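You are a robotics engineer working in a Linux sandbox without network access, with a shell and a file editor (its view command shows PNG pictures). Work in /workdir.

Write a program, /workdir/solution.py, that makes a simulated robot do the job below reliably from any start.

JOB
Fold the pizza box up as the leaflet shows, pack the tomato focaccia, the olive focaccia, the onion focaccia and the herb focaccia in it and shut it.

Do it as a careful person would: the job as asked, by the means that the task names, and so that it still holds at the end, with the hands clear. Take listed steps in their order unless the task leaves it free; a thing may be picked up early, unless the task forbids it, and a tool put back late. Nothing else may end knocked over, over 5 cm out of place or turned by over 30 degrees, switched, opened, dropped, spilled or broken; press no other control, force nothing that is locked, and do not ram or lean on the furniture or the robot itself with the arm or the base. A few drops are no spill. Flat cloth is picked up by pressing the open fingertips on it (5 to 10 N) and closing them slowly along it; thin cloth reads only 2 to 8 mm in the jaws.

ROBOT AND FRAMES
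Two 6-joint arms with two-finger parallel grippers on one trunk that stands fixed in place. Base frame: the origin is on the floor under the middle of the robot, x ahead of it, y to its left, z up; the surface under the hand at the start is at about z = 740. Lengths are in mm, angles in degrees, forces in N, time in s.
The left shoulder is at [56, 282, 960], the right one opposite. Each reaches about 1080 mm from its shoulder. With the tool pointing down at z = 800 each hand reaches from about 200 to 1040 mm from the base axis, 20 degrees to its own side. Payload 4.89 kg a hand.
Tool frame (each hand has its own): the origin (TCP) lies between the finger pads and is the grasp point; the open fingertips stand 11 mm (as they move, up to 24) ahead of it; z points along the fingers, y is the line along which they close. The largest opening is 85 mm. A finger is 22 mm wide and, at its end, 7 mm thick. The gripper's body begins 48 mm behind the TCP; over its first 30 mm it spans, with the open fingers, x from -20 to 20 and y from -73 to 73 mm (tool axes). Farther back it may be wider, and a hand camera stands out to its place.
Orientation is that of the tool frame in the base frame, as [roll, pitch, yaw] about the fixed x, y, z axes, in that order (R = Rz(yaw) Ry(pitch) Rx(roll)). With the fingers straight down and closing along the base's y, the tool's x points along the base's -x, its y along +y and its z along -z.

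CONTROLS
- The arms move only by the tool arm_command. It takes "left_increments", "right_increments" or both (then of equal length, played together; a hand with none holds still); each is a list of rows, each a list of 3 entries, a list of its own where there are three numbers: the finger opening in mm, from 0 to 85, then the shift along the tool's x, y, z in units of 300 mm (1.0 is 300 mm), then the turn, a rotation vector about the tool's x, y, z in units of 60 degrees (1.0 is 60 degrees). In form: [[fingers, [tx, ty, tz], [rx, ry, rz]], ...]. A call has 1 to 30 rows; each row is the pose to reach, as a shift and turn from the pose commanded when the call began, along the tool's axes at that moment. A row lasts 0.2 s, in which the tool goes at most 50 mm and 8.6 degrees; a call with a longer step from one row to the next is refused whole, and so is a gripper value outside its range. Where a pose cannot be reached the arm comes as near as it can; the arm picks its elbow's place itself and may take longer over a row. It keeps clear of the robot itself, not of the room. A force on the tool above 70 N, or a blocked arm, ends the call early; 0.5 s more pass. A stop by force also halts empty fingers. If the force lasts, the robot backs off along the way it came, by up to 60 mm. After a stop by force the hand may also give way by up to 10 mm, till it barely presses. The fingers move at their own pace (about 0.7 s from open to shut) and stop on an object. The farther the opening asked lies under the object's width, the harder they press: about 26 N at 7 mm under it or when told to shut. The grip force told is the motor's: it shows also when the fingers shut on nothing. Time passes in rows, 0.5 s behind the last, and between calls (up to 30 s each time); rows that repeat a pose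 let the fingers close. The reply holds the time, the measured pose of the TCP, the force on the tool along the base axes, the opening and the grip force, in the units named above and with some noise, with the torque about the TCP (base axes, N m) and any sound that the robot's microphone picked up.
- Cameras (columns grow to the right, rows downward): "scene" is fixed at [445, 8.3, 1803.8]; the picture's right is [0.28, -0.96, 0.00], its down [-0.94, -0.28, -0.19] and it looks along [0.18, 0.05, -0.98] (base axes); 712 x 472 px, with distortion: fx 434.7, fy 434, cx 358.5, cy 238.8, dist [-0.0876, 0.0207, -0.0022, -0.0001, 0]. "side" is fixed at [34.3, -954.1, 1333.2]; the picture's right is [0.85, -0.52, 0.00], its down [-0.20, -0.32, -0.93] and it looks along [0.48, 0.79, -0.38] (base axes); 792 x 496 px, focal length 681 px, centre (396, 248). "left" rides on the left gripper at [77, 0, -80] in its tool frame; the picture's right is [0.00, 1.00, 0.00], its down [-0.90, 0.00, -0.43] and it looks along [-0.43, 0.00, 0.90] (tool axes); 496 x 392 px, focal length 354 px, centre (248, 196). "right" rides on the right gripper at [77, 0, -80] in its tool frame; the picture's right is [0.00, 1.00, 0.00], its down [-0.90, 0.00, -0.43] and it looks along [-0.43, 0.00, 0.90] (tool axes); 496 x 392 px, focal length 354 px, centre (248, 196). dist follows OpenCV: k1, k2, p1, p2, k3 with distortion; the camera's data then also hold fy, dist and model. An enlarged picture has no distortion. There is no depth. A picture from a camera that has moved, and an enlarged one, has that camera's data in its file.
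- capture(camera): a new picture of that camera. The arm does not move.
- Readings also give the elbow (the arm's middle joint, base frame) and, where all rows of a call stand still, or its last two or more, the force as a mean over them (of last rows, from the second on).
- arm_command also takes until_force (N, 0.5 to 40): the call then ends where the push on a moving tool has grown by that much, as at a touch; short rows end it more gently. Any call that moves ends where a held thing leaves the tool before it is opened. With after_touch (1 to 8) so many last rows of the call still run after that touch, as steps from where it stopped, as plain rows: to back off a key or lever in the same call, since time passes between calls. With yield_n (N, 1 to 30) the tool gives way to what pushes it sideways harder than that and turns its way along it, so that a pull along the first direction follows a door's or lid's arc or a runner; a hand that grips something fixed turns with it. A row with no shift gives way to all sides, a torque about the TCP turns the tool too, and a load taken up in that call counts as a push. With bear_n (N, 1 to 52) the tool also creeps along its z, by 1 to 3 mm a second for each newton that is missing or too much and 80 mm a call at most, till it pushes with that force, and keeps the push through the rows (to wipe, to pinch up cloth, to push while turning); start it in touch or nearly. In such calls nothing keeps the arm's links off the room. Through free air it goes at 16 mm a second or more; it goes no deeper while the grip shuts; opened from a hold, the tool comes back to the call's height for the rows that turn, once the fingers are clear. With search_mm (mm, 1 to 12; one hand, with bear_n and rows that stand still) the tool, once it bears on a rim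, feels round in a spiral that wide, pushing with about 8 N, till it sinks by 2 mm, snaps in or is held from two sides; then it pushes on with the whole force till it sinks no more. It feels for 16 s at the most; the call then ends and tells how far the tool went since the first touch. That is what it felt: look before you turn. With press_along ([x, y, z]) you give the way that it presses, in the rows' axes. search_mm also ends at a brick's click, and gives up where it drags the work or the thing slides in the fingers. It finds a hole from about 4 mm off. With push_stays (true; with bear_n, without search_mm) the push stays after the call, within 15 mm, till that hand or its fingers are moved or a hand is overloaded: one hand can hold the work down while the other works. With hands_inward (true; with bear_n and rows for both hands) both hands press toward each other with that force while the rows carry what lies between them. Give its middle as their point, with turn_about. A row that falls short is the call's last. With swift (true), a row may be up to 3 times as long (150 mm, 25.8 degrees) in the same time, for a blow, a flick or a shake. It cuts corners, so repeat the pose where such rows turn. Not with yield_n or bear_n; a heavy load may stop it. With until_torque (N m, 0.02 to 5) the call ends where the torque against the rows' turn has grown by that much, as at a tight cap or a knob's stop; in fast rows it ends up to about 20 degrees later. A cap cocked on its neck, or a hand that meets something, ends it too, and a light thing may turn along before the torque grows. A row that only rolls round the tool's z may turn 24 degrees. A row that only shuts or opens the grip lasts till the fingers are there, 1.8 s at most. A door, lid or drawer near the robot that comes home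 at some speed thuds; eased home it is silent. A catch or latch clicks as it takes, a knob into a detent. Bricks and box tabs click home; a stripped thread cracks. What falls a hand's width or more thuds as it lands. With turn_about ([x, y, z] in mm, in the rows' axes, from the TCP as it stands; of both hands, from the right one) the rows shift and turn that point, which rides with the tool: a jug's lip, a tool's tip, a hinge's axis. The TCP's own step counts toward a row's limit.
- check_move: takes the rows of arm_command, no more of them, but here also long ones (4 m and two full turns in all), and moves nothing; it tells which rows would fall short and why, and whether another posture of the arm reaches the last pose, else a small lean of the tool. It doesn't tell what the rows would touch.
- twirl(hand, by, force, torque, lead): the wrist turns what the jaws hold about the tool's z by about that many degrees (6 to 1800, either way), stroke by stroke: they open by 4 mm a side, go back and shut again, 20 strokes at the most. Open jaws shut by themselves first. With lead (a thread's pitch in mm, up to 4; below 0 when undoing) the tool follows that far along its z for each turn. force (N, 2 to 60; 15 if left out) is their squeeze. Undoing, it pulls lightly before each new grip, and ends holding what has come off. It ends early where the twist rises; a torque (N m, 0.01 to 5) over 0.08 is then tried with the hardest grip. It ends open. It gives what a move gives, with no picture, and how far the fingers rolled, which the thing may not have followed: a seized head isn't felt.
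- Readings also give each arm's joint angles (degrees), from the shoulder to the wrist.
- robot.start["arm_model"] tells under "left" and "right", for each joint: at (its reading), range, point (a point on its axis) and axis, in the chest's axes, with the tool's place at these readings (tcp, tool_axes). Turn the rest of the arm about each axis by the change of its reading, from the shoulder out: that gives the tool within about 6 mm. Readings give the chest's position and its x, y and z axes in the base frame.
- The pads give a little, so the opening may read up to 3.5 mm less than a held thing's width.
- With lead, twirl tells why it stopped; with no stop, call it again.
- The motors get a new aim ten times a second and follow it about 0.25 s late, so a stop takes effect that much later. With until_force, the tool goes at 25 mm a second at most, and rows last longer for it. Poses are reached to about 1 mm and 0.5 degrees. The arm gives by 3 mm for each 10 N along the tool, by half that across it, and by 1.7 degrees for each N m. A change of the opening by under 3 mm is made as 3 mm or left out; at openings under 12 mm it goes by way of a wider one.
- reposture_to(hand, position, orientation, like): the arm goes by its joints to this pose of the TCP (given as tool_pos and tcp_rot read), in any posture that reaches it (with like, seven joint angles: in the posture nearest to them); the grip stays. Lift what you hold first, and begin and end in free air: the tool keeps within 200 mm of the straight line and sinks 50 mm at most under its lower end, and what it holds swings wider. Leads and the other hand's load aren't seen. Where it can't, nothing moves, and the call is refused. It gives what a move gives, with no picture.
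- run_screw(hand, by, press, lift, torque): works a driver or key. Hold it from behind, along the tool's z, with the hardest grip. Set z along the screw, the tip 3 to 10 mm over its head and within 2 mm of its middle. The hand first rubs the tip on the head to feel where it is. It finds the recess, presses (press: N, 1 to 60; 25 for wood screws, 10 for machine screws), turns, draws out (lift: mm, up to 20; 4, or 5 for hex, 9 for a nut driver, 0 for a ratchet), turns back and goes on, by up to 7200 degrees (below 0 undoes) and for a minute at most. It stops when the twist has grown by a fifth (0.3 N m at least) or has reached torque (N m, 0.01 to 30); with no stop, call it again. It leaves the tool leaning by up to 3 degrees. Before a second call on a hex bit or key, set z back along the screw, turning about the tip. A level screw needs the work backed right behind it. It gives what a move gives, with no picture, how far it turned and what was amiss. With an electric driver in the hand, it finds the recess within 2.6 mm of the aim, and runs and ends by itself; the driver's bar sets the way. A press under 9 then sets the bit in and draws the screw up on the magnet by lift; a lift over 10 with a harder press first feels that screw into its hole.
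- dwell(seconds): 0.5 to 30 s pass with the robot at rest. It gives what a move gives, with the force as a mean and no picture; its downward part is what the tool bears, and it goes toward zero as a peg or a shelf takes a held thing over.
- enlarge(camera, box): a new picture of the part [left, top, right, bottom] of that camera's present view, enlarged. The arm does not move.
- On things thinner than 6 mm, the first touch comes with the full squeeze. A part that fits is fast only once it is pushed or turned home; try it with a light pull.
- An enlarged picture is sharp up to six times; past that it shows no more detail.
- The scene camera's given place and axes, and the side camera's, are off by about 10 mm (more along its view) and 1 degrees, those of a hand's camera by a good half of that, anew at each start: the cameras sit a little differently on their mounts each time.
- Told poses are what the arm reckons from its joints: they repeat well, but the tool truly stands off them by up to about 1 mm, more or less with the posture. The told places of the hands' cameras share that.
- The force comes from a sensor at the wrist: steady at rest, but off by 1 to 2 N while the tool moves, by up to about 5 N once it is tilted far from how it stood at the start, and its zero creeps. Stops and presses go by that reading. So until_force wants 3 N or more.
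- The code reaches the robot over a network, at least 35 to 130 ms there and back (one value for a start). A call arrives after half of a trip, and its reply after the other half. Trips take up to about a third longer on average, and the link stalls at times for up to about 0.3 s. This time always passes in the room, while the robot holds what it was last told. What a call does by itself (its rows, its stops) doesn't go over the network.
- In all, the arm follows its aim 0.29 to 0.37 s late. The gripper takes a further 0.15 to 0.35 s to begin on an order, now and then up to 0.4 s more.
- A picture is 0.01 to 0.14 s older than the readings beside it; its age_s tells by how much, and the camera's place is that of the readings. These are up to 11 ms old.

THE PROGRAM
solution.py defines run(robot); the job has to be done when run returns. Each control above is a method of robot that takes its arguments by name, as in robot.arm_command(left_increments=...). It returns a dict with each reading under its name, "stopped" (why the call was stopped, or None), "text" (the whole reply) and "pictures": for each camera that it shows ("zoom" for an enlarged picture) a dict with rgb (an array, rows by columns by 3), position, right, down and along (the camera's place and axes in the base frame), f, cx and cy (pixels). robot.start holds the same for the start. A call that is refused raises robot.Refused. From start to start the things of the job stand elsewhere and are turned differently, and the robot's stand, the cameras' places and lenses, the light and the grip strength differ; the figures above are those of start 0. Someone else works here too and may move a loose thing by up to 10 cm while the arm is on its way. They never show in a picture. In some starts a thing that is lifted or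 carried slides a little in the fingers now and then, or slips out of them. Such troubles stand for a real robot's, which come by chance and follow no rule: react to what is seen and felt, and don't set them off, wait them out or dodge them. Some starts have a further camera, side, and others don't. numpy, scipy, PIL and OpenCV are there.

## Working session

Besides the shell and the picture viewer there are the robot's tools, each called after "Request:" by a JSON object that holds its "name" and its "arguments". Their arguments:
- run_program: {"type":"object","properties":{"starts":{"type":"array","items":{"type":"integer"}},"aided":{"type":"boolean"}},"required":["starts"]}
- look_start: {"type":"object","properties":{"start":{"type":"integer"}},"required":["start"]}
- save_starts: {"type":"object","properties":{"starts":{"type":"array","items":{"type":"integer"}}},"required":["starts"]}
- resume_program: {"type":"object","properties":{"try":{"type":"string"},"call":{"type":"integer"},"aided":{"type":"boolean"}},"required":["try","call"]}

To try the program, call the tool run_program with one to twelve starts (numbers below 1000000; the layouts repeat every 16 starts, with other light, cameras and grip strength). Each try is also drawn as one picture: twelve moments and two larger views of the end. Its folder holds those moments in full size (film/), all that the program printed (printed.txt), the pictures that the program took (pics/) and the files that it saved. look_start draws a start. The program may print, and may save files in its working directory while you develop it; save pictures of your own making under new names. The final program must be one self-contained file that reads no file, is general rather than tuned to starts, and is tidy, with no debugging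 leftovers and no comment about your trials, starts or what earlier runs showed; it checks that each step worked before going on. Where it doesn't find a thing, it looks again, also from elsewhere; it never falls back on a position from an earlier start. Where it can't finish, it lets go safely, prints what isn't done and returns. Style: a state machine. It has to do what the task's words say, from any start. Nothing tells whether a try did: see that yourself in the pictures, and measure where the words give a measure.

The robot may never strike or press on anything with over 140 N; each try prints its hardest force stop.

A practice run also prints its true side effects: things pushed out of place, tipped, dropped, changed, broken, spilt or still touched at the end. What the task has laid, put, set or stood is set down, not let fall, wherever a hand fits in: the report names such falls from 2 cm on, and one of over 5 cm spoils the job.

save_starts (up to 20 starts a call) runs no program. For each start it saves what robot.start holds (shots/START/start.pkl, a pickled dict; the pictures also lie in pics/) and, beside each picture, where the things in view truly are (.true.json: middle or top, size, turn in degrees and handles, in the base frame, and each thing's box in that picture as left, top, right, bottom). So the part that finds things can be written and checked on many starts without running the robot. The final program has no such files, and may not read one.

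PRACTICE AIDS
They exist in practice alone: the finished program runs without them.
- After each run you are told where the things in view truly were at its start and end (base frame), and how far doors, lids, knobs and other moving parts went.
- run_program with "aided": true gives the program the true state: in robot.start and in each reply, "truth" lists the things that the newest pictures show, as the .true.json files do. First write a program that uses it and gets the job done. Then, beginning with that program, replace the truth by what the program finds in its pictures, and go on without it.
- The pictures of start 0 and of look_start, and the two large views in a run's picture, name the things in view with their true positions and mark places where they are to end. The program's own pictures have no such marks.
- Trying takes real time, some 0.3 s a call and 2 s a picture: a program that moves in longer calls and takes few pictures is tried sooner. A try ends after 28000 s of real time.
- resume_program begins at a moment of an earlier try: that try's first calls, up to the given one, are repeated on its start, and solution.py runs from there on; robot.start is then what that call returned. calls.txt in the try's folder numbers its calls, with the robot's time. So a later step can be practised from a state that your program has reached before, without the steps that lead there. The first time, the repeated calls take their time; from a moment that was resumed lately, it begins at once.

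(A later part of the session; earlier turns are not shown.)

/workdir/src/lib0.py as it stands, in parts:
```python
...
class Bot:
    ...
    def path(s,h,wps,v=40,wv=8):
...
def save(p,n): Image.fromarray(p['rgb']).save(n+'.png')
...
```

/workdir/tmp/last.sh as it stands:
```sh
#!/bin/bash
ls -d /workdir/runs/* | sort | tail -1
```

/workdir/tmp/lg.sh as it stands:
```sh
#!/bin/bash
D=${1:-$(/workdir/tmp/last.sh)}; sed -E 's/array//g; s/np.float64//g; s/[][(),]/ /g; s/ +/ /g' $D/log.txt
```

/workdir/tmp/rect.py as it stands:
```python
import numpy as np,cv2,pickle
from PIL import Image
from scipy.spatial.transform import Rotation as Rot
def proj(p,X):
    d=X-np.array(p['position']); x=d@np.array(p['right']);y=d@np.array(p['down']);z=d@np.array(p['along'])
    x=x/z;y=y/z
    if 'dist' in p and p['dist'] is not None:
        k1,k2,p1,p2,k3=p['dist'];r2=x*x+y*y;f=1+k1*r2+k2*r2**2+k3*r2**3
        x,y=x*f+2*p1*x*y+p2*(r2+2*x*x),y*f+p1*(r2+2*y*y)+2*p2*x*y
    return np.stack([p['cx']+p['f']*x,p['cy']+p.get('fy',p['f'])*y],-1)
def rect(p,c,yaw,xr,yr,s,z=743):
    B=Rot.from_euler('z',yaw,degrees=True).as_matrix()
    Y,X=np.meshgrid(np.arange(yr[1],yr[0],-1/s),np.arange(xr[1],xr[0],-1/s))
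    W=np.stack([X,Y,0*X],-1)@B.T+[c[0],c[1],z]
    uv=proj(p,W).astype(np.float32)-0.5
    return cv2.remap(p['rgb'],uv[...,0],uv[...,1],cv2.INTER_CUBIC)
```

Request:
{"name": "run_program", "arguments": {"starts": [0], "aided": true}}

```text
start 0: the program ran to its end; ended at 64 s after 41 calls; force stops 0; side effects: none; picture: runs/009_start0/film.png
truly, at the start (base frame, mm): pizza box middle [623.0, 130.0, 741.0], turned -4.0 degrees; tomato focaccia middle [816.0, -169.0, 760.0], turned 113.0 degrees; pizza box inside top [624.0, 132.0, 743.0], turned -4.0 degrees; olive focaccia middle [744.0, -205.0, 760.0], turned 107.0 degrees; onion focaccia middle [666.0, -225.0, 760.0], turned 113.0 degrees; herb focaccia middle [594.0, -261.0, 760.0], turned 107.0 degrees; pizza box right back ear middle [746.0, 243.0, 741.0], turned to 0.0 degrees (shut 90.0, open 0.0); pizza box back wall middle [631.0, 251.0, 741.0], turned to -0.0 degrees (shut 90.0, open 0.0); pizza box right lid wing middle [744.0, 362.0, 741.0], turned to 0.0 degrees (shut 90.0, open 0.0); pizza box lid middle [638.0, 366.0, 741.0], turned to 0.0 degrees (shut 90.0, open 0.0); pizza box right side middle [739.0, 123.0, 741.0], turned to 0.0 degrees (shut 90.0, open 0.0); pizza box left back ear middle [516.0, 257.0, 741.0], turned to 0.0 degrees (shut 90.0, open 0.0); pizza box left lid wing middle [533.0, 376.0, 741.0], turned to 0.0 degrees (shut 90.0, open 0.0); pizza box lid flap middle [645.0, 477.0, 741.0], turned to 0.0 degrees (shut 90.0, open 0.0); pizza box left side middle [508.0, 137.0, 741.0], turned to 0.0 degrees (shut 90.0, open 0.0); pizza box right front ear middle [731.0, 1.0, 741.0], turned to -0.0 degrees (shut 90.0, open 0.0)
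truly, at the end (base frame, mm): pizza box middle [665.0, 207.0, 742.0], turned 3.0 degrees; tomato focaccia middle [816.0, -169.0, 760.0], turned 113.0 degrees; pizza box inside top [665.0, 208.0, 743.0], turned 3.0 degrees; olive focaccia middle [744.0, -205.0, 760.0], turned 107.0 degrees; onion focaccia middle [666.0, -225.0, 760.0], turned 113.0 degrees; herb focaccia middle [594.0, -261.0, 760.0], turned 107.0 degrees; pizza box left side middle [550.0, 201.0, 742.0], turned to 0.0 degrees (shut 90.0, open 0.0); pizza box back wall middle [660.0, 327.0, 741.0], turned to -0.0 degrees (shut 90.0, open 0.0); pizza box left back ear middle [544.0, 322.0, 742.0], turned to 0.0 degrees (shut 90.0, open 0.0); pizza box inner wall middle [673.0, 32.0, 742.0], turned to -0.0 degrees (shut 90.0, open 0.0); pizza box front wall middle [671.0, 86.0, 742.0], turned to 0.0 degrees (shut 90.0, open 0.0); pizza box right side middle [781.0, 212.0, 742.0], turned to 0.0 degrees (shut 90.0, open 0.0); pizza box wall top middle [672.0, 59.0, 742.0], turned to -0.0 degrees (shut 90.0, open 0.0); focaccia board middle [705.0, -215.0, 745.0], turned 110.0 degrees; pizza box left front ear middle [555.0, 79.0, 742.0], turned to 0.0 degrees (shut 90.0, open 0.0); pizza box right back ear middle [775.0, 332.0, 742.0], turned to 0.0 degrees (shut 90.0, open 0.0)
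truly, parts that move: pizza box right back ear turns from 90 (shut) to 0 (open) degrees: 0 at the start, 0 to 0 on the way, 0 at the end; pizza box back wall turns from 90 (shut) to 0 (open) degrees: -0 at the start, -0 to -0 on the way, -0 at the end; pizza box right lid wing turns from 90 (shut) to 0 (open) degrees: 0 at the start, 0 to 0 on the way, 0 at the end; pizza box lid turns from 90 (shut) to 0 (open) degrees: 0 at the start, 0 to 0 on the way, 0 at the end; pizza box right side turns from 90 (shut) to 0 (open) degrees: 0 at the start, 0 to 0 on the way, 0 at the end; pizza box left back ear turns from 90 (shut) to 0 (open) degrees: 0 at the start, 0 to 0 on the way, 0 at the end; pizza box left lid wing turns from 90 (shut) to 0 (open) degrees: 0 at the start, 0 to 0 on the way, 0 at the end; pizza box lid flap turns from 90 (shut) to 0 (open) degrees: 0 at the start, 0 to 0 on the way, 0 at the end
```

```bash
cd /workdir; tmp/lg.sh; python3 - <<'EOF'
import sys,glob;sys.path.insert(0,'tmp')
from rect import *
P=pickle.load(open(sorted(glob.glob('runs/*'))[-1]+'/P.pkl','rb'))
out=[]
for k,((p,R),w,pic) in enumerate(P):
    s=1.8
    A,Z=np.meshgrid(np.arange(-100,100,1/s),np.arange(-170,40,1/s))
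    ax=R[:,0] if k<3 else R[:,1]
    W=p+A[...,None]*ax+Z[...,None]*R[:,2]
    uv=proj(pic,W).astype(np.float32)-.5
    im=cv2.remap(pic['rgb'],uv[...,0],uv[...,1],cv2.INTER_CUBIC)
    im=(255*(im/255.)**0.6).astype(np.uint8)
    for a in range(-100,100,20):
        u=int((a+100)*s);cv2.line(im,(u,0),(u,999),(0,0,255),1);cv2.putText(im,str(a),(u+1,10),0,0.35,(255,0,0),1)
    for a in range(-160,40,20):
        u=int((a+170)*s);cv2.line(im,(0,u),(999,u),(0,0,255),1);cv2.putText(im,str(a),(1,u),0,0.35,(255,0,0),1)
    out.append(im)
Image.fromarray(np.vstack([np.hstack(out[:3]),np.hstack(out[3:])])).save('tmp/a.png')
EOF
```

```text
 0. 1. 0. 
 620.8 -119.6 1080.1 0. -1. 0. 
 -0.4 0. 0.9 
 -0.9 -0. -0.4 
0 0.0 -0.4 40.2 13.5 -0.2 0.2 0.5 
15 14.7 0.8 39.5 11.9 -0.2 -0.1 0.7 
30 30.0 -0.6 40. 11.4 -0.1 -0.5 0.9 
48 48.0 -0.1 40.7 12.6 -0.4 -0.2 1.1 
60 60.0 0.2 40. 11.5 0.1 -0.2 0.4 
72 72.0 0. 39.8 12.8 -0.4 -0. 0.4 
85 84.9 -0.2 40.6 12.2 -0.5 -0.1 0.7 
 30.6 137.3 -11.5 -4.1 -5.7 16.5 
 STOPPED stopped in row 3 left hand : the held thing left the tool; the commanded p
{'name': 'pizza box' 'centre': 665.0 207.0 742.0 'size': 183.0 193.0 3.0 'yaw': 3.0 'tilt': 0 'foot_top_z': 740.0 743.0 }
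-40 every row is in reach 'stopped' 'text' 'every row is in reach' 'truth' 'pictures' 
0 every row is in reach 'stopped' 'text' 'every row is in reach' 'truth' 'pictures' 
20 every row is in reach 'stopped' 'text' 'every row is in reach' 'truth' 'pictures' 
40 every row is in reach 'stopped' 'text' 'every row is in reach' 'truth' 'pictures' 
60 every row is in reach 'stopped' 'text' 'every row is in reach' 'truth' 'pictures' 
80 every row is in reach 'stopped' 'text' 'every row is in reach' 'truth' 'pictures' 
```

View /workdir/tmp/a.png

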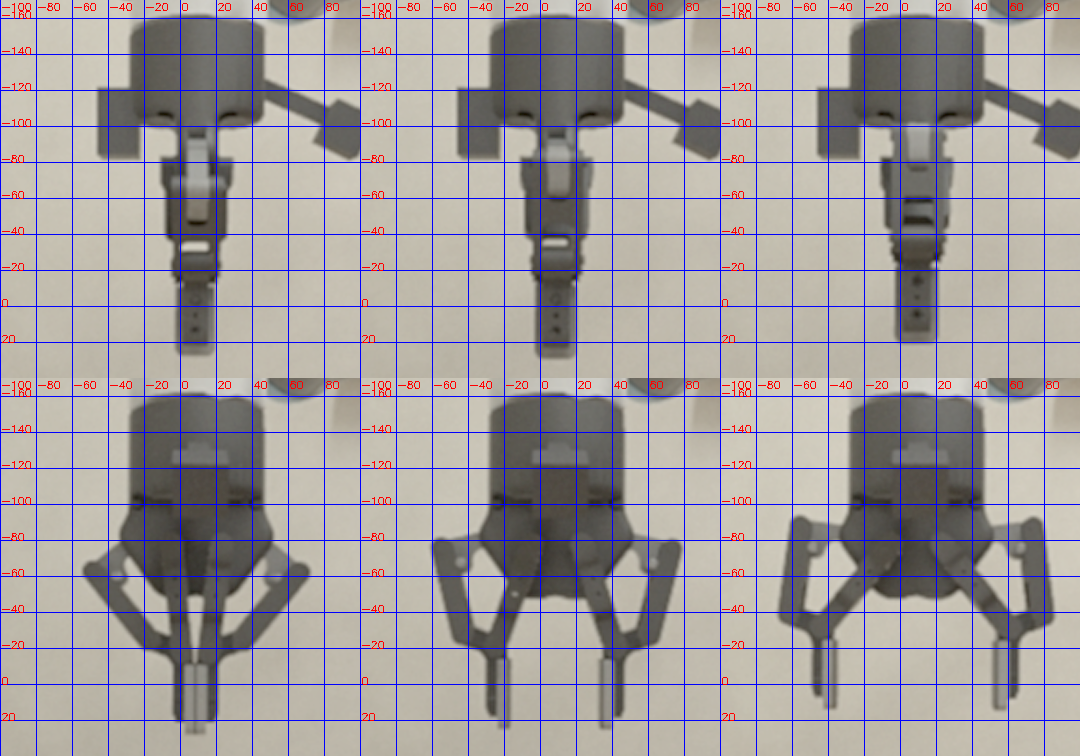

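```bash
cd /workdir
python3 - <<'EOF'
import sys;sys.path.insert(0,'tmp')
from rect import *
out=[]
for k in range(16):
    d=pickle.load(open(f'shots/{k}/start.pkl','rb'))
    s=0.34
    im=rect(d['pictures']['scene'],(0,0),0,(400,1300),(-650,750),s,740).copy()
    for x in range(500,1300,100):
        v=int((1300-x)*s);cv2.line(im,(0,v),(12,v),(0,0,255),1);cv2.putText(im,str(x),(12,v+3),0,0.35,(255,0,0),1)
    for y in range(-600,750,200):
        u=int((750-y)*s);cv2.line(im,(u,im.shape[0]-12),(u,999),(0,0,255),1);cv2.putText(im,str(y),(u,im.shape[0]-12),0,0.35,(0,0,255),1)
    for sy in(1,-1): cv2.circle(im,(int((750-420*sy)*s),int((1300-60)*s)),int(926*s),(0,200,0),1)
    cv2.putText(im,str(k),(440,20),0,0.7,(255,255,0),2)
    out.append(im)
Image.fromarray(np.vstack([np.hstack(out[i:i+4]) for i in range(0,16,4)])).save('tmp/a.png')
EOF
```

```text
(no output)
```

View /workdir/tmp/a.png

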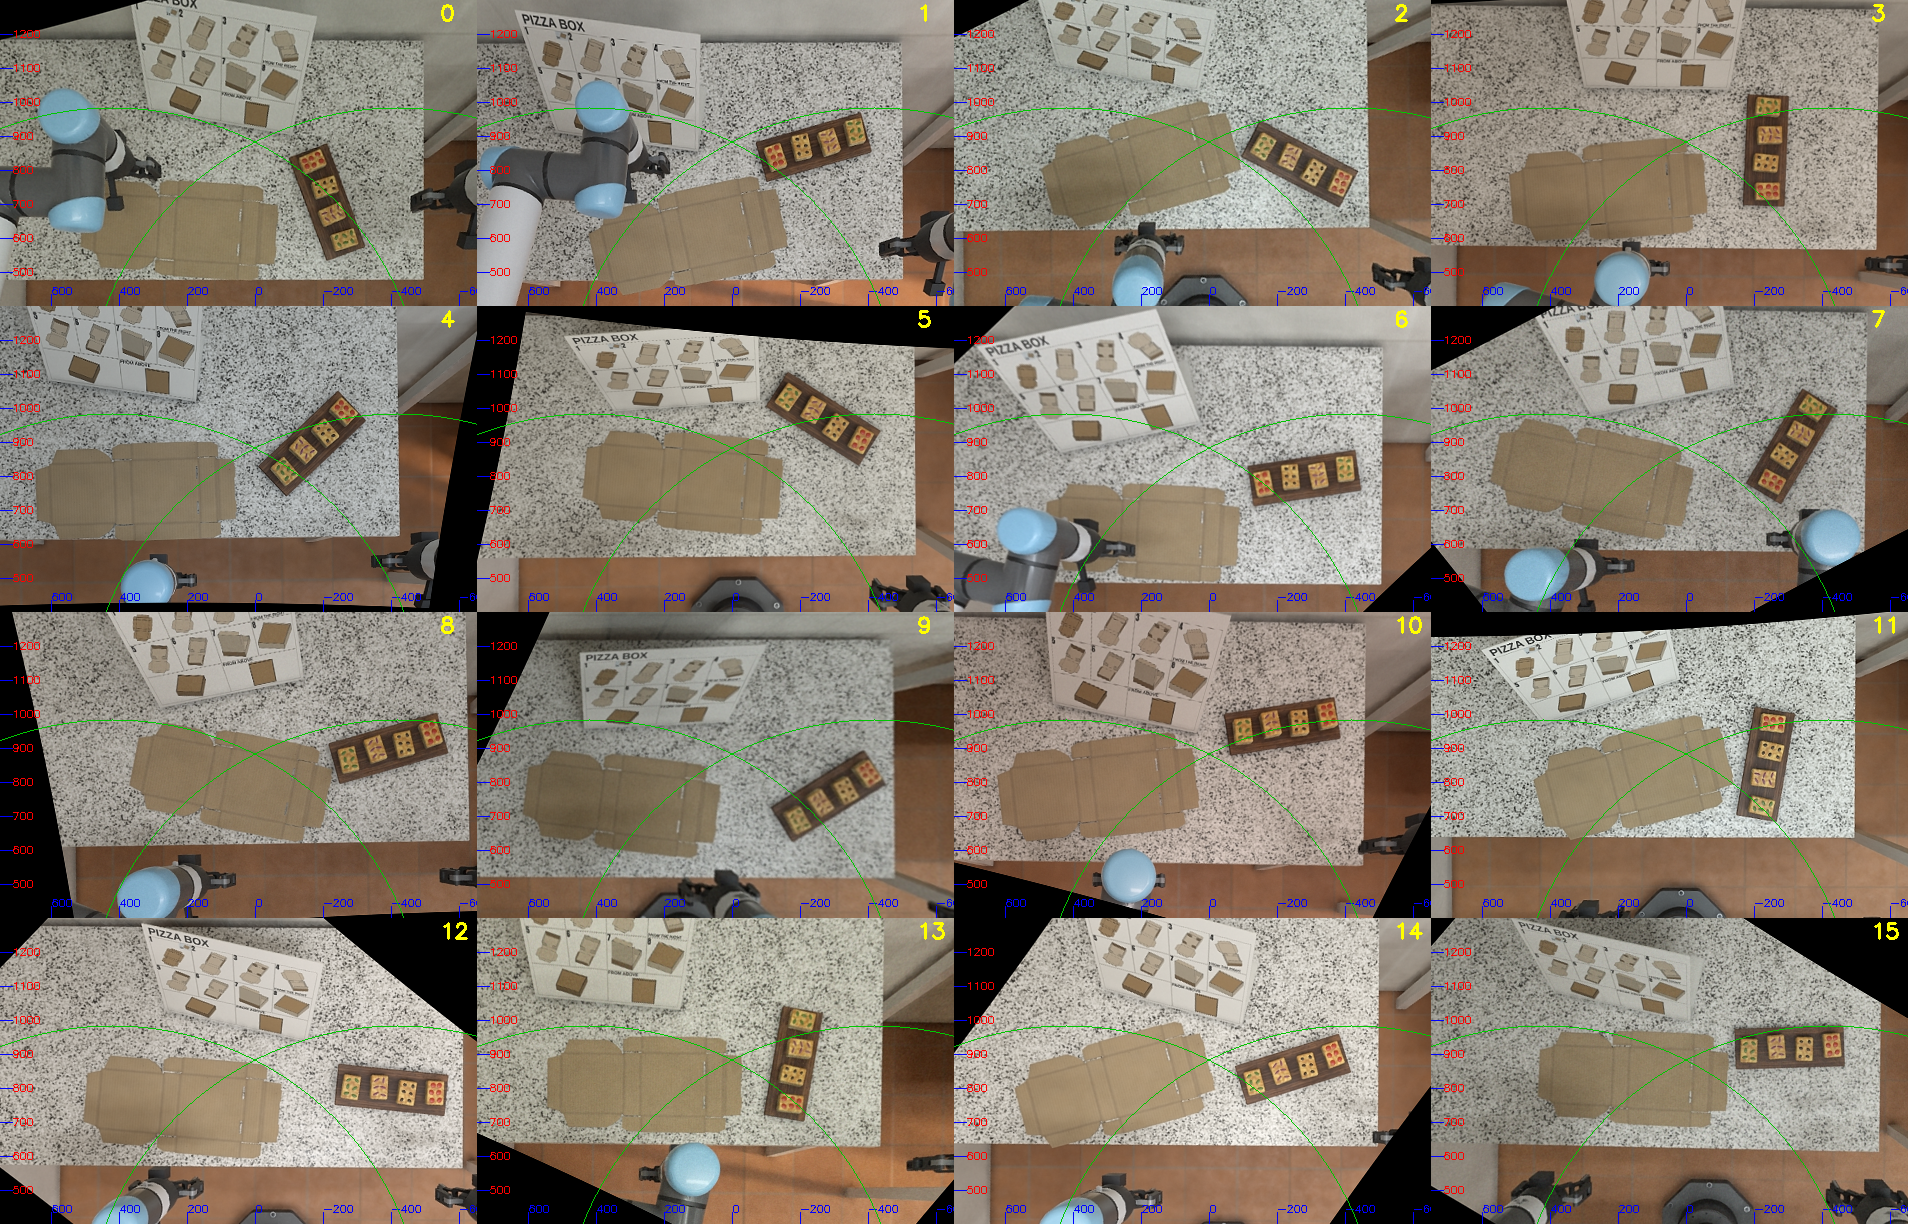

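```bash
cd /workdir
cat > src/a_head.py <<'EOF'
"""Fold a pizza box from its flat blank, pack four pieces of focaccia and shut it.

Lengths are in mm and angles in degrees. The box frame has its origin on the table under
the middle of the box's base, X away from the robot, Y toward the lid and Z up.
"""
import cv2
import numpy as np
from scipy import ndimage
from scipy.optimize import least_squares
from scipy.spatial.transform import Rotation

LEFT, RIGHT = "left", "right"
EX, EY, EZ = np.eye(3)


class Trouble(Exception):
    """A step could not be done."""


def vec(*values):
    return np.array(values, float)


def turn(axis, degrees):
    return Rotation.from_rotvec(np.asarray(axis, float) * degrees, degrees=True).as_matrix()


def sin(degrees):
    return np.sin(np.radians(degrees))


def cos(degrees):
    return np.cos(np.radians(degrees))


def wrap(degrees, period=360.0):
    return (degrees + period / 2) % period - period / 2


def heading(v):
    return float(np.degrees(np.arctan2(v[1], v[0])))


def norm(v):
    return float(np.linalg.norm(v))


class Frame:
    """An upright frame in the robot's base frame."""

    def __init__(self, origin, yaw):
        self.origin, self.yaw = np.array(origin, float), float(yaw)
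        self.axes = turn(EZ, yaw)

    def world(self, points):
        return np.asarray(points, float) @ self.axes.T + self.origin

    def local(self, points):
        return (np.asarray(points, float) - self.origin) @ self.axes


EOF
cat > src/b_motion.py <<'EOF'
# ---------------------------------------------------------------------------- hands and arms

DOWN = np.diag([-1.0, 1.0, -1.0])
TIP = 24.0                  # the shut fingertips stand this far ahead of the TCP
TIP_HALF = vec(11.0, 6.5)   # half the cross-section of the shut fingertips
GIVE = vec(0.15, 0.15, 0.3)  # mm that the arm gives per newton, along the tool's axes
ROW_MM, ROW_DEG, ROWS = 45.0, 8.0, 30


def attitude(spin=0.0, lean=0.0, toward=0.0):
    """Fingers down, the hand turned by spin (at 0 its camera faces the robot), then leant
    so that the fingers point toward the given heading."""
    return turn(vec(sin(toward), -cos(toward), 0), lean) @ turn(EZ, spin) @ DOWN


def split_attitude(rot):
    """The rotation vector of the lean, and the spin."""
    axis = np.cross(-EZ, rot[:, 2])
    lean = axis / max(norm(axis), 1e-9) * np.degrees(np.arctan2(norm(axis), -rot[2, 2]))
    return lean, heading((turn(lean, -1) @ rot @ DOWN)[:, 0])


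def tip_reach(width):
    """How far the fingertips stand ahead of the TCP at this opening."""
    return TIP - 57.15 * (1 - np.sqrt(1 - ((width / 2 - 5) / 57.15) ** 2)) + 0.2


class Arm:
    """One arm: its kinematics, its last readings and the pose last commanded."""

    def __init__(self, side, start):
        self.side = side
        model = start["arm_model"][side]
        chest, axes = vec(*start["chest position"]), np.array(start["chest axes"], float)
        used = [i for i, (low, high) in enumerate(model["range"]) if high > low]
        self.used = used
        self.zero = np.array(model["at"], float)[used]
        self.limits = np.array(model["range"], float)[used]
        self.points = np.array(model["point"], float)[used] @ axes + chest
        self.axes = np.array(model["axis"], float)[used] @ axes
        self.tcp = vec(*model["tcp"]) @ axes + chest
        self.tool = Rotation.from_matrix((np.array(model["tool_axes"], float) @ axes).T).as_matrix()
        self.read(start)
        self.aim_pos, self.aim_rot = self.pos, self.rot
        self.aim_width = float(np.clip(self.width, 0, 85))
        self.bias = np.zeros(3)
        self.holding = False

    def read(self, reply):
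        s = self.side
        self.pos = vec(*reply[s + "_tool_pos"])
        self.rot = Rotation.from_euler("xyz", reply[s + "_tcp_rot"], degrees=True).as_matrix()
        self.raw_force = vec(*reply[s + "_ft_force"])
        self.width = float(reply[s + "_width"])
        self.grip = float(reply[s + "_gripper_force"])
        self.joints = np.array(reply[s + "_joint angles"], float)[self.used]

    @property
    def force(self):
        return self.raw_force - self.bias

    @property
    def tip(self):
        return self.pos + TIP * self.rot[:, 2]

    def tare(self):
        self.bias = self.raw_force

    def chain(self, joints):
        """The joints' points and axes and the tool's pose at these joint angles."""
        rot, shift, points, axes = np.eye(3), np.zeros(3), [], []
        for point, axis, angle in zip(self.points, self.axes, joints - self.zero):
            points.append(rot @ point + shift)
            axes.append(rot @ axis)
            step = cv2.Rodrigues(axis * np.radians(angle))[0]
            rot, shift = rot @ step, rot @ (point - step @ point) + shift
        return np.array(points), np.array(axes), rot @ self.tcp + shift, rot @ self.tool

    def solve(self, pos, rot, joints=None):
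        """Joint angles for a pose in the arm's usual posture, or None if it is out of reach."""
        if joints is None:
            joints = self.zero.copy()
            out = heading(pos - self.points[0]) - heading(self.tcp - self.points[0])
            joints[0] += out * self.axes[0, 2]
            spun = self.spin(pos, rot) - self.spin(self.tcp, self.tool) - out
            joints[5] += spun * np.sign(self.axes[5, 2])
        for _ in range(40):
            points, axes, at, facing = self.chain(joints)
            miss = np.r_[pos - at, 200 * cv2.Rodrigues(rot @ facing.T)[0].ravel()]
            if norm(miss) < 0.2:
                return joints
            jacobian = np.vstack([np.cross(axes, at - points).T, 200 * axes.T])
            step = np.degrees(np.linalg.solve(jacobian.T @ jacobian + 30 * np.eye(6), jacobian.T @ miss))
            joints = joints + step * min(1.0, 20 / np.abs(step).max())
        return None

    def slack(self, pos, rot):
        """Degrees left to the nearest joint limit (a straight elbow is one); below 0: out of reach."""
        joints = self.solve(pos, rot)
        if joints is None:
            return -1.0
        room = np.minimum(joints - self.limits[:, 0], self.limits[:, 1] - joints)
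        room[2] -= 12
        return float(room.min())

    def spin(self, pos, rot):
        """The hand's spin, counted so that the last joint stays inside its range."""
        wrist = pos - 242 * rot[:, 2] - self.points[0]
        inward = 1 if self.side == LEFT else -1
        middle = heading(wrist) + inward * np.degrees(np.arcsin(min(1, 133 / norm(wrist[:2]))))
        return middle + wrap(split_attitude(rot)[1] - middle)

    def rows(self, waypoints, step=ROW_MM):
        """Poses, one a row, from the present aim through waypoints (position, rotation, opening)."""
        pos, rot, poses = self.aim_pos, self.aim_rot, []
        for end_pos, end_rot, width in waypoints:
            lean, end_lean = split_attitude(rot)[0], split_attitude(end_rot)[0]
            spin, end_spin = self.spin(pos, rot), self.spin(end_pos, end_rot)
            turning = np.hypot(norm(end_lean - lean), end_spin - spin) * 1.08
            count = max(1, int(np.ceil(max(norm(end_pos - pos) / step, turning / ROW_DEG))))
            for f in np.arange(1, count + 1) / count:
                facing = turn(lean + f * (end_lean - lean), 1) @ turn(EZ, spin + f * (end_spin - spin)) @ DOWN
                poses.append((pos + f * (end_pos - pos), facing, width))
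            pos, rot = end_pos, end_rot
        return poses

    def stay(self, count, width=None):
        return [(self.aim_pos, self.aim_rot, self.aim_width if width is None else width)] * count

    def increments(self, poses):
        back = self.aim_rot.T
        return [[float(width), (back @ (pos - self.aim_pos) / 300).tolist(),
                 (Rotation.from_matrix(back @ rot).as_rotvec(degrees=True) / 60).tolist()]
                for pos, rot, width in poses]

    def track(self, goal):
        """Updates the aim after a call; goal is None where the robot changed the aim itself."""
        felt = self.force if norm(self.force) > 2.5 else np.zeros(3)
        seen = self.pos - self.rot @ (GIVE * (self.rot.T @ felt))
        if goal is None:
            self.aim_pos, self.aim_rot = seen, self.rot
        elif felt.any():
            self.aim_pos, self.aim_rot = goal
        else:
            off = seen - goal[0]
            twist = Rotation.from_matrix(self.rot @ goal[1].T).as_rotvec(degrees=True)
            self.aim_pos = goal[0] + off * (1.0 if norm(off) > 2 else 0.35)
            self.aim_rot = turn(twist, 1.0 if norm(twist) > 1 else 0.35) @ goal[1]


class Body:
    """The robot's controls in base-frame terms."""

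    def __init__(self, robot):
        self.robot = robot
        self.left, self.right = Arm(LEFT, robot.start), Arm(RIGHT, robot.start)
        self.reply = robot.start

    def note(self, reply):
        self.reply = reply
        self.left.read(reply)
        self.right.read(reply)
        return reply

    def play(self, paths, **options):
        """Plays rows of poses, given per arm. Returns why it was stopped, or None."""
        length = max(map(len, paths.values()))
        for first in range(0, length, ROWS):
            parts = {arm: (poses + poses[-1:] * length)[first:min(first + ROWS, length)]
                     for arm, poses in paths.items()}
            rows = {arm.side + "_increments": arm.increments(poses) for arm, poses in parts.items()}
            stopped = self.note(self.robot.arm_command(**rows, **options))["stopped"]
            for arm, poses in parts.items():
                arm.aim_width = poses[-1][2]
                arm.track(None if stopped or "bear_n" in options else poses[-1][:2])
                arm.holding = bool(options.get("push_stays"))
            if stopped:
                return stopped
        return None

    def move(self, arm, *waypoints, step=ROW_MM):
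        """Goes through the waypoints; a stop by force is a trouble."""
        left_over = list(waypoints)
        for _ in range(4):
            stopped = self.play({arm: arm.rows(left_over, step)})
            if not stopped:
                return
            if "left the tool" not in stopped:
                raise Trouble(f"the {arm.side} hand was stopped: {stopped}")
            nearest = int(np.argmin([norm(pos - arm.pos) for pos, _, _ in left_over]))
            left_over = left_over[nearest:]
        raise Trouble(f"the {arm.side} hand was stopped again and again")

    def set_width(self, arm, width):
        if abs(width - arm.aim_width) > 0.1:
            self.play({arm: arm.stay(4, width)})

    def bear(self, arm, force, direction, poses, **options):
        """Plays rows while the hand presses along a base-frame direction."""
        along = (arm.aim_rot.T @ direction).tolist()
        return self.play({arm: poses}, bear_n=float(force), press_along=along, **options)

    def press(self, arm, force, direction, **options):
        """Creeps along a direction till the hand pushes with that force. Tells whether it does."""
        for _ in range(3):
            self.bear(arm, force, direction, arm.stay(8), **options)
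            if -arm.force @ direction > 0.7 * force:
                return True
        return False

    def look(self, camera, box=None):
        if box is None:
            return self.robot.capture(camera=camera)["pictures"][camera]
        return self.robot.enlarge(camera=camera, box=[int(v) for v in box])["pictures"]["zoom"]


EOF
cat > tmp/coll.py <<'EOF'
import sys,pickle;sys.path.insert(0,'/workdir')
exec(open('/workdir/src/a_head.py').read()+open('/workdir/src/b_motion.py').read())
np.set_printoptions(precision=1,suppress=True,linewidth=200)
st=pickle.load(open('/workdir/shots/0/start.pkl','rb'))
L,Rr=Arm('left',st),Arm('right',st)
def seg(a,b,r,n=5): return [(*(np.array(a,float)+(np.array(b,float)-a)*f),r) for f in np.linspace(0,1,n)]
def hand(w=0):
    S=[];f=w/85;t=tip_reach(w)
    for s in(1,-1):
        for x in(-6,6):
            S+=seg((x,s*(w/2+4),t-5),(x,s*(w/2+7),t-40),5.5)
            S+=seg((x*1.3,s*(w/2+22),t-48),(x*1.5,s*(53+13*f),-63-24*f),9.5)
            S+=seg((x*1.5,s*(53+13*f),-63-24*f),(x*1.5,s*25,-85),10,3)
    S+=seg((0,-20,-75),(0,20,-75),24,3)+seg((0,0,-125),(0,0,-190),40)
    S+=seg((-43,0,-93),(-43,0,-110),17,2)+[(82,0,-95,19)]+seg((40,0,-122),(70,0,-105),6,3)
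    return np.array(S)
def spheres(arm,pos,rot,w=0):
    q=arm.solve(pos,rot)
    H=hand(w);H[:,:3]=H[:,:3]@rot.T+pos
    if q is None: return H,None
    P,A,_,_=arm.chain(q)
    c=pos-242*rot[:,2]
    S=seg(c+25*rot[:,2],c-25*rot[:,2],42,3)+seg(c,P[4],40,4)+seg(P[4]-25*A[4],P[4]+25*A[4],42,3)+seg(P[4],P[3],42,4)+seg(P[3],P[2],45,10)
    return np.vstack([H,S]),q
def dist(A,B): return (np.linalg.norm(A[:,None,:3]-B[None,:,:3],axis=2)-A[:,None,3]-B[None,:,3]).min()
def tp(F,p,R,w=0): R=F.axes@R; return F.world(p)-tip_reach(w)*R[:,2],R
if __name__=='__main__':
    for s,arm in(('left',L),('right',Rr)):
        print(arm.solve(vec(*st[s+'_tool_pos']),DOWN),st[s+'_joint angles'])
    print(L.solve(vec(677.9,367.1,1000.3),Rotation.from_euler('xyz',[-179.6,-24.8,176.4],degrees=True).as_matrix()),[-6.1,32.8,65.4,73.7,93.7,-8.9])
    for c in [(590,100),(750,100),(750,250)]:
        F=Frame((*c,740),0)
        for name,HR in dict(side35=attitude(0,35,90),side35b=attitude(-30,35,60),up30=attitude(-90,30,90),dn30=attitude(90,30,90)).items():
            A,q=spheres(Rr,*tp(F,(0,0,3),HR))
            o=[]
            for p in [(-151,20,0),(-90,20,38),(151,20,0),(90,20,38),(-50,90,12),(50,90,12)]:
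                B,q2=spheres(L,*tp(F,p,attitude()))
                o.append((round(dist(A,B)),round(L.slack(*tp(F,p,attitude())))))
            print(c,name,round(Rr.slack(*tp(F,(0,0,3),HR))),o)
EOF
python3 tmp/coll.py
```

```text
[  1.6  23.   83.6 106.6  90.    1.6] [1.6, 23.0, 0.0, 83.6, 106.6, 90.0, 1.6]
[-8.8  7.4 92.5 99.9 90.  -8.8] [-8.7, 7.4, 0.0, 92.5, 99.9, 90.2, -8.7]
[-6.1 32.8 65.4 73.7 93.7 -8.8] [-6.1, 32.8, 65.4, 73.7, 93.7, -8.9]
(590, 100) side35 54 [(42, 25), (14, 34), (38, 63), (30, 63), (34, 34), (34, 50)]
(590, 100) side35b 47 [(6, 25), (-20, 34), (44, 63), (31, 63), (29, 34), (40, 50)]
(590, 100) up30 56 [(58, 25), (12, 34), (37, 63), (-23, 63), (35, 34), (35, 50)]
(590, 100) dn30 56 [(58, 25), (21, 34), (39, 63), (16, 63), (49, 34), (49, 50)]
(750, 100) side35 53 [(42, 48), (14, 59), (38, 19), (30, 40), (34, 60), (34, 57)]
(750, 100) side35b 56 [(6, 48), (-20, 59), (44, 19), (31, 40), (29, 60), (40, 57)]
(750, 100) up30 53 [(58, 48), (12, 59), (37, 19), (-23, 40), (35, 60), (35, 57)]
(750, 100) dn30 53 [(58, 48), (21, 59), (39, 19), (16, 40), (49, 60), (49, 57)]
(750, 250) side35 30 [(42, 38), (14, 49), (38, 35), (30, 51), (34, 53), (34, 64)]
(750, 250) side35b 42 [(6, 38), (-20, 49), (44, 35), (31, 51), (29, 53), (40, 64)]
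(750, 250) up30 26 [(58, 38), (12, 49), (37, 35), (-23, 51), (35, 53), (35, 64)]
(750, 250) dn30 26 [(58, 38), (21, 49), (39, 35), (16, 51), (49, 53), (49, 64)]
```

```bash
cd /workdir; cat > src/d_job.py <<'EOF'
# ---------------------------------------------------------------------------- the job

CARD = 3.0
HOLD_N, EDGE_N = 42.0, 17.0
CLEAR = 130.0


class Crease:
    """A panel's hinge in the box frame: a point of it, the way the flat panel runs from it,
    the way it starts to fold, and the panel's width."""

    def __init__(self, name, point, out, width, up=EZ):
        self.name, self.point, self.out, self.width, self.up = name, vec(*point), out, width, up

    def along(self, angle):
        return self.out * cos(angle) + self.up * sin(angle)

    def back(self, angle):
        """The normal of the face that is pushed."""
        return self.out * sin(angle) - self.up * cos(angle)


def touching(point, normal, rot):
    """Where the middle of the fingertips is when their end touches a face at that point."""
    local = rot.T @ normal
    lead = np.clip(local[:2] / 0.05, -1, 1) * TIP_HALF
    return point + rot[:, :2] @ lead


class Job:
    def __init__(self, robot):
        self.body = Body(robot)
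        self.left, self.right = self.body.left, self.body.right
        self.box = None

    def pose(self, tip, rot, width=0.0):
        """The waypoint for the fingertips at a place and in an attitude of the box frame."""
        rot = self.box.axes @ rot
        return self.box.world(tip) - tip_reach(width) * rot[:, 2], rot, width

    def tip(self, arm):
        return self.box.local(arm.pos + tip_reach(arm.aim_width) * arm.rot[:, 2])

    def rise(self, arm, height=CLEAR):
        lift = max(0.0, height - self.tip(arm)[2])
        if lift > 1:
            self.body.move(arm, (arm.aim_pos + lift * EZ, arm.aim_rot, arm.aim_width))
        arm.holding = False

    def approach(self, arm, tip, rot, width=0.0, height=CLEAR):
        """Goes over everything to a place above the given one, then down to it."""
        self.rise(arm, height)
        self.body.move(arm, self.pose(vec(tip[0], tip[1], max(height, tip[2])), rot, width))
        self.body.move(arm, self.pose(tip, rot, width), step=25)
        arm.tare()
        arm.track(None) if False else None

    def hold(self, arm, spot, rot, force=HOLD_N):
        """Pins the card to the table with one hand."""
        self.approach(arm, vec(*spot, CARD + 9), rot)
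        if not self.body.press(arm, force, -EZ, push_stays=True):
            raise Trouble("the holding hand found nothing to press on")

    def pry(self, arm, crease, rot, angle=36.0):
        """Presses on a flat panel's cut edge and lets the friction carry it up."""
        out = self.box.axes @ crease.out
        edge = touching(crease.point + crease.out * crease.width, crease.out, rot)
        start = vec(*(edge + 6 * crease.out)[:2], 0.0)
        self.approach(arm, start + 8 * EZ, rot, height=70)
        self.body.move(arm, self.pose(start, rot), step=5)
        if not self.body.press(arm, EDGE_N, -out):
            return False
        dbg(self, 'edge', self.tip(arm) - edge)
        arc = [(arm.aim_pos + self.box.axes @ (crease.along(a) - crease.out) * crease.width, arm.aim_rot, 0.0)
               for a in np.linspace(0, angle, 9)[1:]]
        self.body.bear(arm, EDGE_N, -out, arc)
        dbg(self, 'pried')
        lifted = -arm.force @ out < -0.6 * EDGE_N
        self.body.move(arm, self.pose(start + EZ * 0.6 * self.tip(arm)[2], rot), step=10)
        return lifted

    def sweep_pose(self, crease, angle, rot, depth=11.0, give=3.0):
        """The pose in which an upright finger has pushed a panel to that angle."""
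        if angle < 90:
            point = crease.point + crease.along(angle) * crease.width + crease.back(angle) * CARD / 2
            tip = touching(point, crease.out, rot) - crease.out * give - EZ * depth
            tip[2] = max(tip[2], 1.5)
        else:
            point = crease.point + crease.along(angle) * (crease.width - depth) + crease.back(angle) * (CARD / 2 - give)
            tip = touching(point, crease.back(angle), rot)
        return self.pose(tip, rot)

    def raise_panel(self, arm, crease, rot, angle):
        if not self.pry(arm, crease, rot):
            raise Trouble("no lift")
        dbg(self, 'released')
        low = self.tip(arm) * vec(1, 1, 0) + 1.5 * EZ
        self.body.move(arm, self.pose(low, rot),
                       *[self.sweep_pose(crease, a, rot) for a in np.r_[20:angle:8, angle]], step=8)
        dbg(self, 'over', angle)
        self.body.move(arm, *[self.sweep_pose(crease, a, rot) for a in (angle - 12, angle - 26, angle - 38)], step=8)
        dbg(self, 'free')

    def ear_pose(self, crease, angle, rot, give=0.7):
        point = crease.point + crease.along(angle) * 42 + crease.back(angle) * (CARD / 2 - give)
        return self.pose(touching(point, crease.back(angle), rot), rot)

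    def fold_ear(self, arm, sx, sy, angle):
        crease = Crease("ear", (91.5 * sx, 93.2 * sy, 22), sy * EY, 56, up=-sx * EX)
        rot = attitude(0, 28, -90 * sy)
        start = touching(crease.point + crease.out * 36 + 12 * sx * EX, sx * EX, rot)
        self.approach(arm, start, rot, height=75)
        self.body.move(arm, *[self.ear_pose(crease, a, rot) for a in np.r_[0:angle:10, angle]], step=10)
        dbg(self, 'ear over', angle)
        self.body.move(arm, *[self.ear_pose(crease, a, rot) for a in (angle - 15, angle - 35)], step=10)
        dbg(self, 'ear free')

    def fold_sides(self):
        self.hold(self.right, (0, 0), attitude(0, 35, 90))
        for sx in (-1, 1):
            self.raise_panel(self.left, Crease("side", (91.5 * sx, 25, 1.5), sx * EX, 48.5), attitude(), 107)

    def fold_ears(self):
        for sx in (1, -1):
            self.fold_ear(self.left, sx, 1, 105)
        self.rise(self.left)
        self.rise(self.right)
        self.body.move(self.right, self.pose(vec(0, -150, CLEAR), attitude(0, 28, 90)))
        self.hold(self.left, (0, 5), attitude(0, 35, -90))
        for sx in (-1, 1):
            self.fold_ear(self.right, sx, -1, 105)

    def fold_front(self):
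        arm, rot = self.right, attitude(90)
        whole = Crease("front", (0, -96.5, 1.5), -EY, 102)
        if not self.pry(arm, whole, rot, 30):
            raise Trouble("no lift")
        dbg(self, 'released')
        low = self.tip(arm) * vec(1, 1, 0) + 1.5 * EZ
        self.body.move(arm, self.pose(low, rot),
                       *[self.sweep_pose(whole, a, rot, depth=8 + a * 0.12) for a in np.r_[10:91:8]], step=12)
        dbg(self, 'up')
        inner = Crease("inner", (0, -93, 51), EZ, 47, up=EY)
        for angles in ([10, 20, 30], [40, 50, 60], [70, 80, 90], [100, 110, 120], [130, 140, 150], [160, 170, 180], [190]):
            way = []
            for a in angles:
                point = inner.point + inner.along(a) * 36 + inner.back(a) * (5 - 3)
                way.append(self.pose(touching(point, inner.back(a), rot), rot))
            self.body.move(arm, *way, step=10)
            dbg(self, 'roll', a, shot=True)
        self.body.move(arm, self.pose(vec(0, -45, 25), rot), self.pose(vec(0, -45, 80), rot), step=10)
        dbg(self, 'rolled', shot=True)


EOF
cat > src/dev.py <<'EOF'
from PIL import Image
import pickle
np.set_printoptions(precision=1,suppress=True,linewidth=200)
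LOG=open('log.txt','w')
def log(*a): print(*a,file=LOG,flush=True)
TRUTH={}
SHOT=[0]
class Spy:
    def __init__(s,r): s.r=r; s.start=r.start; s.n=0; s.Refused=r.Refused; s.take(r.start)
    def take(s,r):
        for t in r.get('truth',[]) or []: TRUTH[t['name']]=t
        for l in r.get('text','').split('\n'):
            if any(k in l for k in('sound','click','thud','heard','crack','short','microph')): log('   TEXT',l[:200])
        if r.get('stopped'): log('   STOP',r['stopped'][:110])
    def __getattr__(s,n):
        f=getattr(s.r,n)
        def g(*a,**k):
            r=f(*a,**k); s.n+=1; s.take(r); return r
        return g
ABBR={'left side':'nS','right side':'fS','left back ear':'nB','right back ear':'fB','left front ear':'nF','right front ear':'fF','front wall':'FW','wall top':'WT','inner wall':'IW','left lid wing':'nW','right lid wing':'fW','lid flap':'FL','back wall':'BW','lid':'LID'}
SEEN={}
def true_box():
    b=TRUTH['pizza box']; c=np.array(b['centre']); ys=[]
    for n,t in TRUTH.items():
        if n in('pizza box back wall','pizza box front wall','pizza box left side','pizza box right side'):
            ys.append(wrap(heading(t['axis'])-b['yaw'],90))
    ys=[y for y in ys if abs(y)<1]
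    return Frame((c[0],c[1],740),b['yaw']+(np.mean(ys) if ys else 0))
def zoom_on(job,cam,centre,half):
    p=job.body.robot.start['pictures'].get(cam) or CAMS[cam]
    d=centre-np.array(p['position']); z=d@p['along']
    u=p['cx']+p['f']*(d@p['right'])/z; v=p['cy']+p['f']*(d@p['down'])/z; r=half*p['f']/z
    H,W=p['rgb'].shape[:2]
    return job.body.look(cam,[max(0,u-r*1.5),max(0,v-r),min(W,u+r*1.5),min(H,v+r)])
CAMS={}
FOCUS=[vec(0,-60,40),110]
def dbg(job,*a,shot=False):
    for c in('side','scene'):
        if c not in CAMS: CAMS[c]=job.body.look(c)
    n=job.body.robot.n
    if shot:
        p=zoom_on(job,'side',job.box.world(FOCUS[0]),FOCUS[1]); Image.fromarray(p['rgb']).save(f'shot{SHOT[0]:02d}.png'); SHOT[0]+=1
    job.body.look('side'); job.body.look('scene')
    ch={}
    for k,t in TRUTH.items():
        if 'now' in t:
            k=ABBR[k[10:]]
            if abs(t['now']-SEEN.get(k,0))>0.6: ch[k]=SEEN[k]=t['now']
    tb=true_box()
    s=' '.join(f'{k}={v:.0f}' for k,v in ch.items())
    hs=[]
    for arm in(job.left,job.right):
        if not arm.holding and job.tip(arm)[2]<125: hs+=[arm.side[0].upper(),job.tip(arm),'F',arm.force@job.box.axes]
    log(f'#{n}',*a,'|',s,'|',*hs,'| box',job.box.local(tb.origin)[:2],round(tb.yaw-job.box.yaw,1),*(['shot',SHOT[0]-1] if shot else []))
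def dev_job(robot):
    job=Job(Spy(robot)); job.body.look('scene'); job.body.look('side'); job.box=true_box(); return job
EOF
cat > build.sh <<'EOF'
#!/bin/bash
cd /workdir; cat src/a_head.py src/b_motion.py $(ls src/c_*.py 2>/dev/null) src/d_job.py "$@" > solution.py; python3 -m py_compile solution.py
EOF
chmod +x build.sh
cat > src/x.py <<'EOF'
def run(robot):
    job=dev_job(robot)
    job.fold_sides(); job.box=true_box()
    job.fold_ears(); job.box=true_box()
    dbg(job,'ears done',shot=True)
    job.fold_front()
EOF
./build.sh src/dev.py src/x.py
```

```text
(no output)
```

Request:
{"name": "run_program", "arguments": {"starts": [0], "aided": true}}

```text
start 0: the program crashed; ended at 20 s after 17 calls; force stops 0; side effects: pizza carton is still touched; picture: runs/010_start0/film.png
truly, at the start (base frame, mm): pizza box middle [623.0, 130.0, 741.0], turned -4.0 degrees; tomato focaccia middle [816.0, -169.0, 760.0], turned 113.0 degrees; pizza box inside top [624.0, 132.0, 743.0], turned -4.0 degrees; olive focaccia middle [744.0, -205.0, 760.0], turned 107.0 degrees; onion focaccia middle [666.0, -225.0, 760.0], turned 113.0 degrees; herb focaccia middle [594.0, -261.0, 760.0], turned 107.0 degrees; pizza box right back ear middle [746.0, 243.0, 741.0], turned to 0.0 degrees (shut 90.0, open 0.0); pizza box back wall middle [631.0, 251.0, 741.0], turned to -0.0 degrees (shut 90.0, open 0.0); pizza box right lid wing middle [744.0, 362.0, 741.0], turned to 0.0 degrees (shut 90.0, open 0.0); pizza box lid middle [638.0, 366.0, 741.0], turned to 0.0 degrees (shut 90.0, open 0.0); pizza box right side middle [739.0, 123.0, 741.0], turned to 0.0 degrees (shut 90.0, open 0.0); pizza box left back ear middle [516.0, 257.0, 741.0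], turned to 0.0 degrees (shut 90.0, open 0.0); pizza box left lid wing middle [533.0, 376.0, 741.0], turned to 0.0 degrees (shut 90.0, open 0.0); pizza box lid flap middle [645.0, 477.0, 741.0], turned to 0.0 degrees (shut 90.0, open 0.0); pizza box left side middle [508.0, 137.0, 741.0], turned to 0.0 degrees (shut 90.0, open 0.0); pizza box right front ear middle [731.0, 1.0, 741.0], turned to -0.0 degrees (shut 90.0, open 0.0)
truly, at the end (base frame, mm): pizza box middle [627.0, 130.0, 741.0], turned -4.0 degrees; tomato focaccia middle [816.0, -169.0, 760.0], turned 113.0 degrees; pizza box inside top [627.0, 132.0, 743.0], turned -4.0 degrees; olive focaccia middle [744.0, -205.0, 760.0], turned 107.0 degrees; onion focaccia middle [666.0, -225.0, 760.0], turned 113.0 degrees; herb focaccia middle [594.0, -261.0, 760.0], turned 107.0 degrees; pizza box left side middle [511.0, 138.0, 742.0], turned to 0.1 degrees (shut 90.0, open 0.0); pizza box front wall middle [618.0, 10.0, 742.0], turned to 0.1 degrees (shut 90.0, open 0.0); pizza box left back ear middle [520.0, 258.0, 742.0], turned to 0.0 degrees (shut 90.0, open 0.0); pizza box right side middle [742.0, 122.0, 742.0], turned to 0.0 degrees (shut 90.0, open 0.0); pizza box wall top middle [616.0, -18.0, 742.0], turned to -0.0 degrees (shut 90.0, open 0.0); pizza box back wall middle [635.0, 251.0, 741.0], turned to 0.0 degrees (shut 90.0, open 0.0); pizza box left front ear middle [503.0, 16.0, 742.0], turned to 0.1 degrees (shut 90.0, open 0.0); pizza box right front ear middle [733.0, 0.0, 742.0], turned to 0.0 degrees (shut 90.0, open 0.0); pizza box inner wall middle [614.0, -45.0, 742.0], turned to -0.0 degrees (shut 90.0, open 0.0); pizza box right back ear middle [750.0, 242.0, 742.0], turned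 to 0.0 degrees (shut 90.0, open 0.0)
truly, parts that move: pizza box right back ear turns from 90 (shut) to 0 (open) degrees: 0 at the start, 0 to 0 on the way, 0 at the end; pizza box back wall turns from 90 (shut) to 0 (open) degrees: -0 at the start, -0 to -0 on the way, 0 at the end; pizza box right lid wing turns from 90 (shut) to 0 (open) degrees: 0 at the start, 0 to 0 on the way, 0 at the end; pizza box lid turns from 90 (shut) to 0 (open) degrees: 0 at the start, 0 to 0 on the way, 0 at the end; pizza box right side turns from 90 (shut) to 0 (open) degrees: 0 at the start, 0 to 0 on the way, 0 at the end; pizza box left back ear turns from 90 (shut) to 0 (open) degrees: 0 at the start, 0 to 0 on the way, 0 at the end; pizza box left lid wing turns from 90 (shut) to 0 (open) degrees: 0 at the start, 0 to 0 on the way, 0 at the end; pizza box lid flap turns from 90 (shut) to 0 (open) degrees: 0 at the start, 0 to 0 on the way, 0 at the end
Traceback (most recent call last):
  File "solution.py", line 490, in run
    job.fold_sides(); job.box=true_box()
    ~~~~~~~~~~~~~~^^
  File "solution.py", line 398, in fold_sides
    self.raise_panel(self.left, Crease("side", (91.5 * sx, 25, 1.5), sx * EX, 48.5), attitude(), 107)
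    ~~~~~~~~~~~~~~~~^^^^^^^^^^^^^^^^^^^^^^^^^^^^^^^^^^^^^^^^^^^^^^^^^^^^^^^^^^^^^^^^^^^^^^^^^^^^^^^^^
  File "solution.py", line 372, in raise_panel
    raise Trouble("no lift")
<run_path>.Trouble: no lift
```

```bash
cd /workdir; tmp/lg.sh
```

```text
#11 edge 3.2 0.5 -1.5 | | L -147.8 25.5 0. F -15.9 1. 5. | box 2. 0.1 -0.6
#14 pried | | L -129. 24.8 28.4 F -0.4 0.2 -0.9 | box 3. 0.2 -0.6
```

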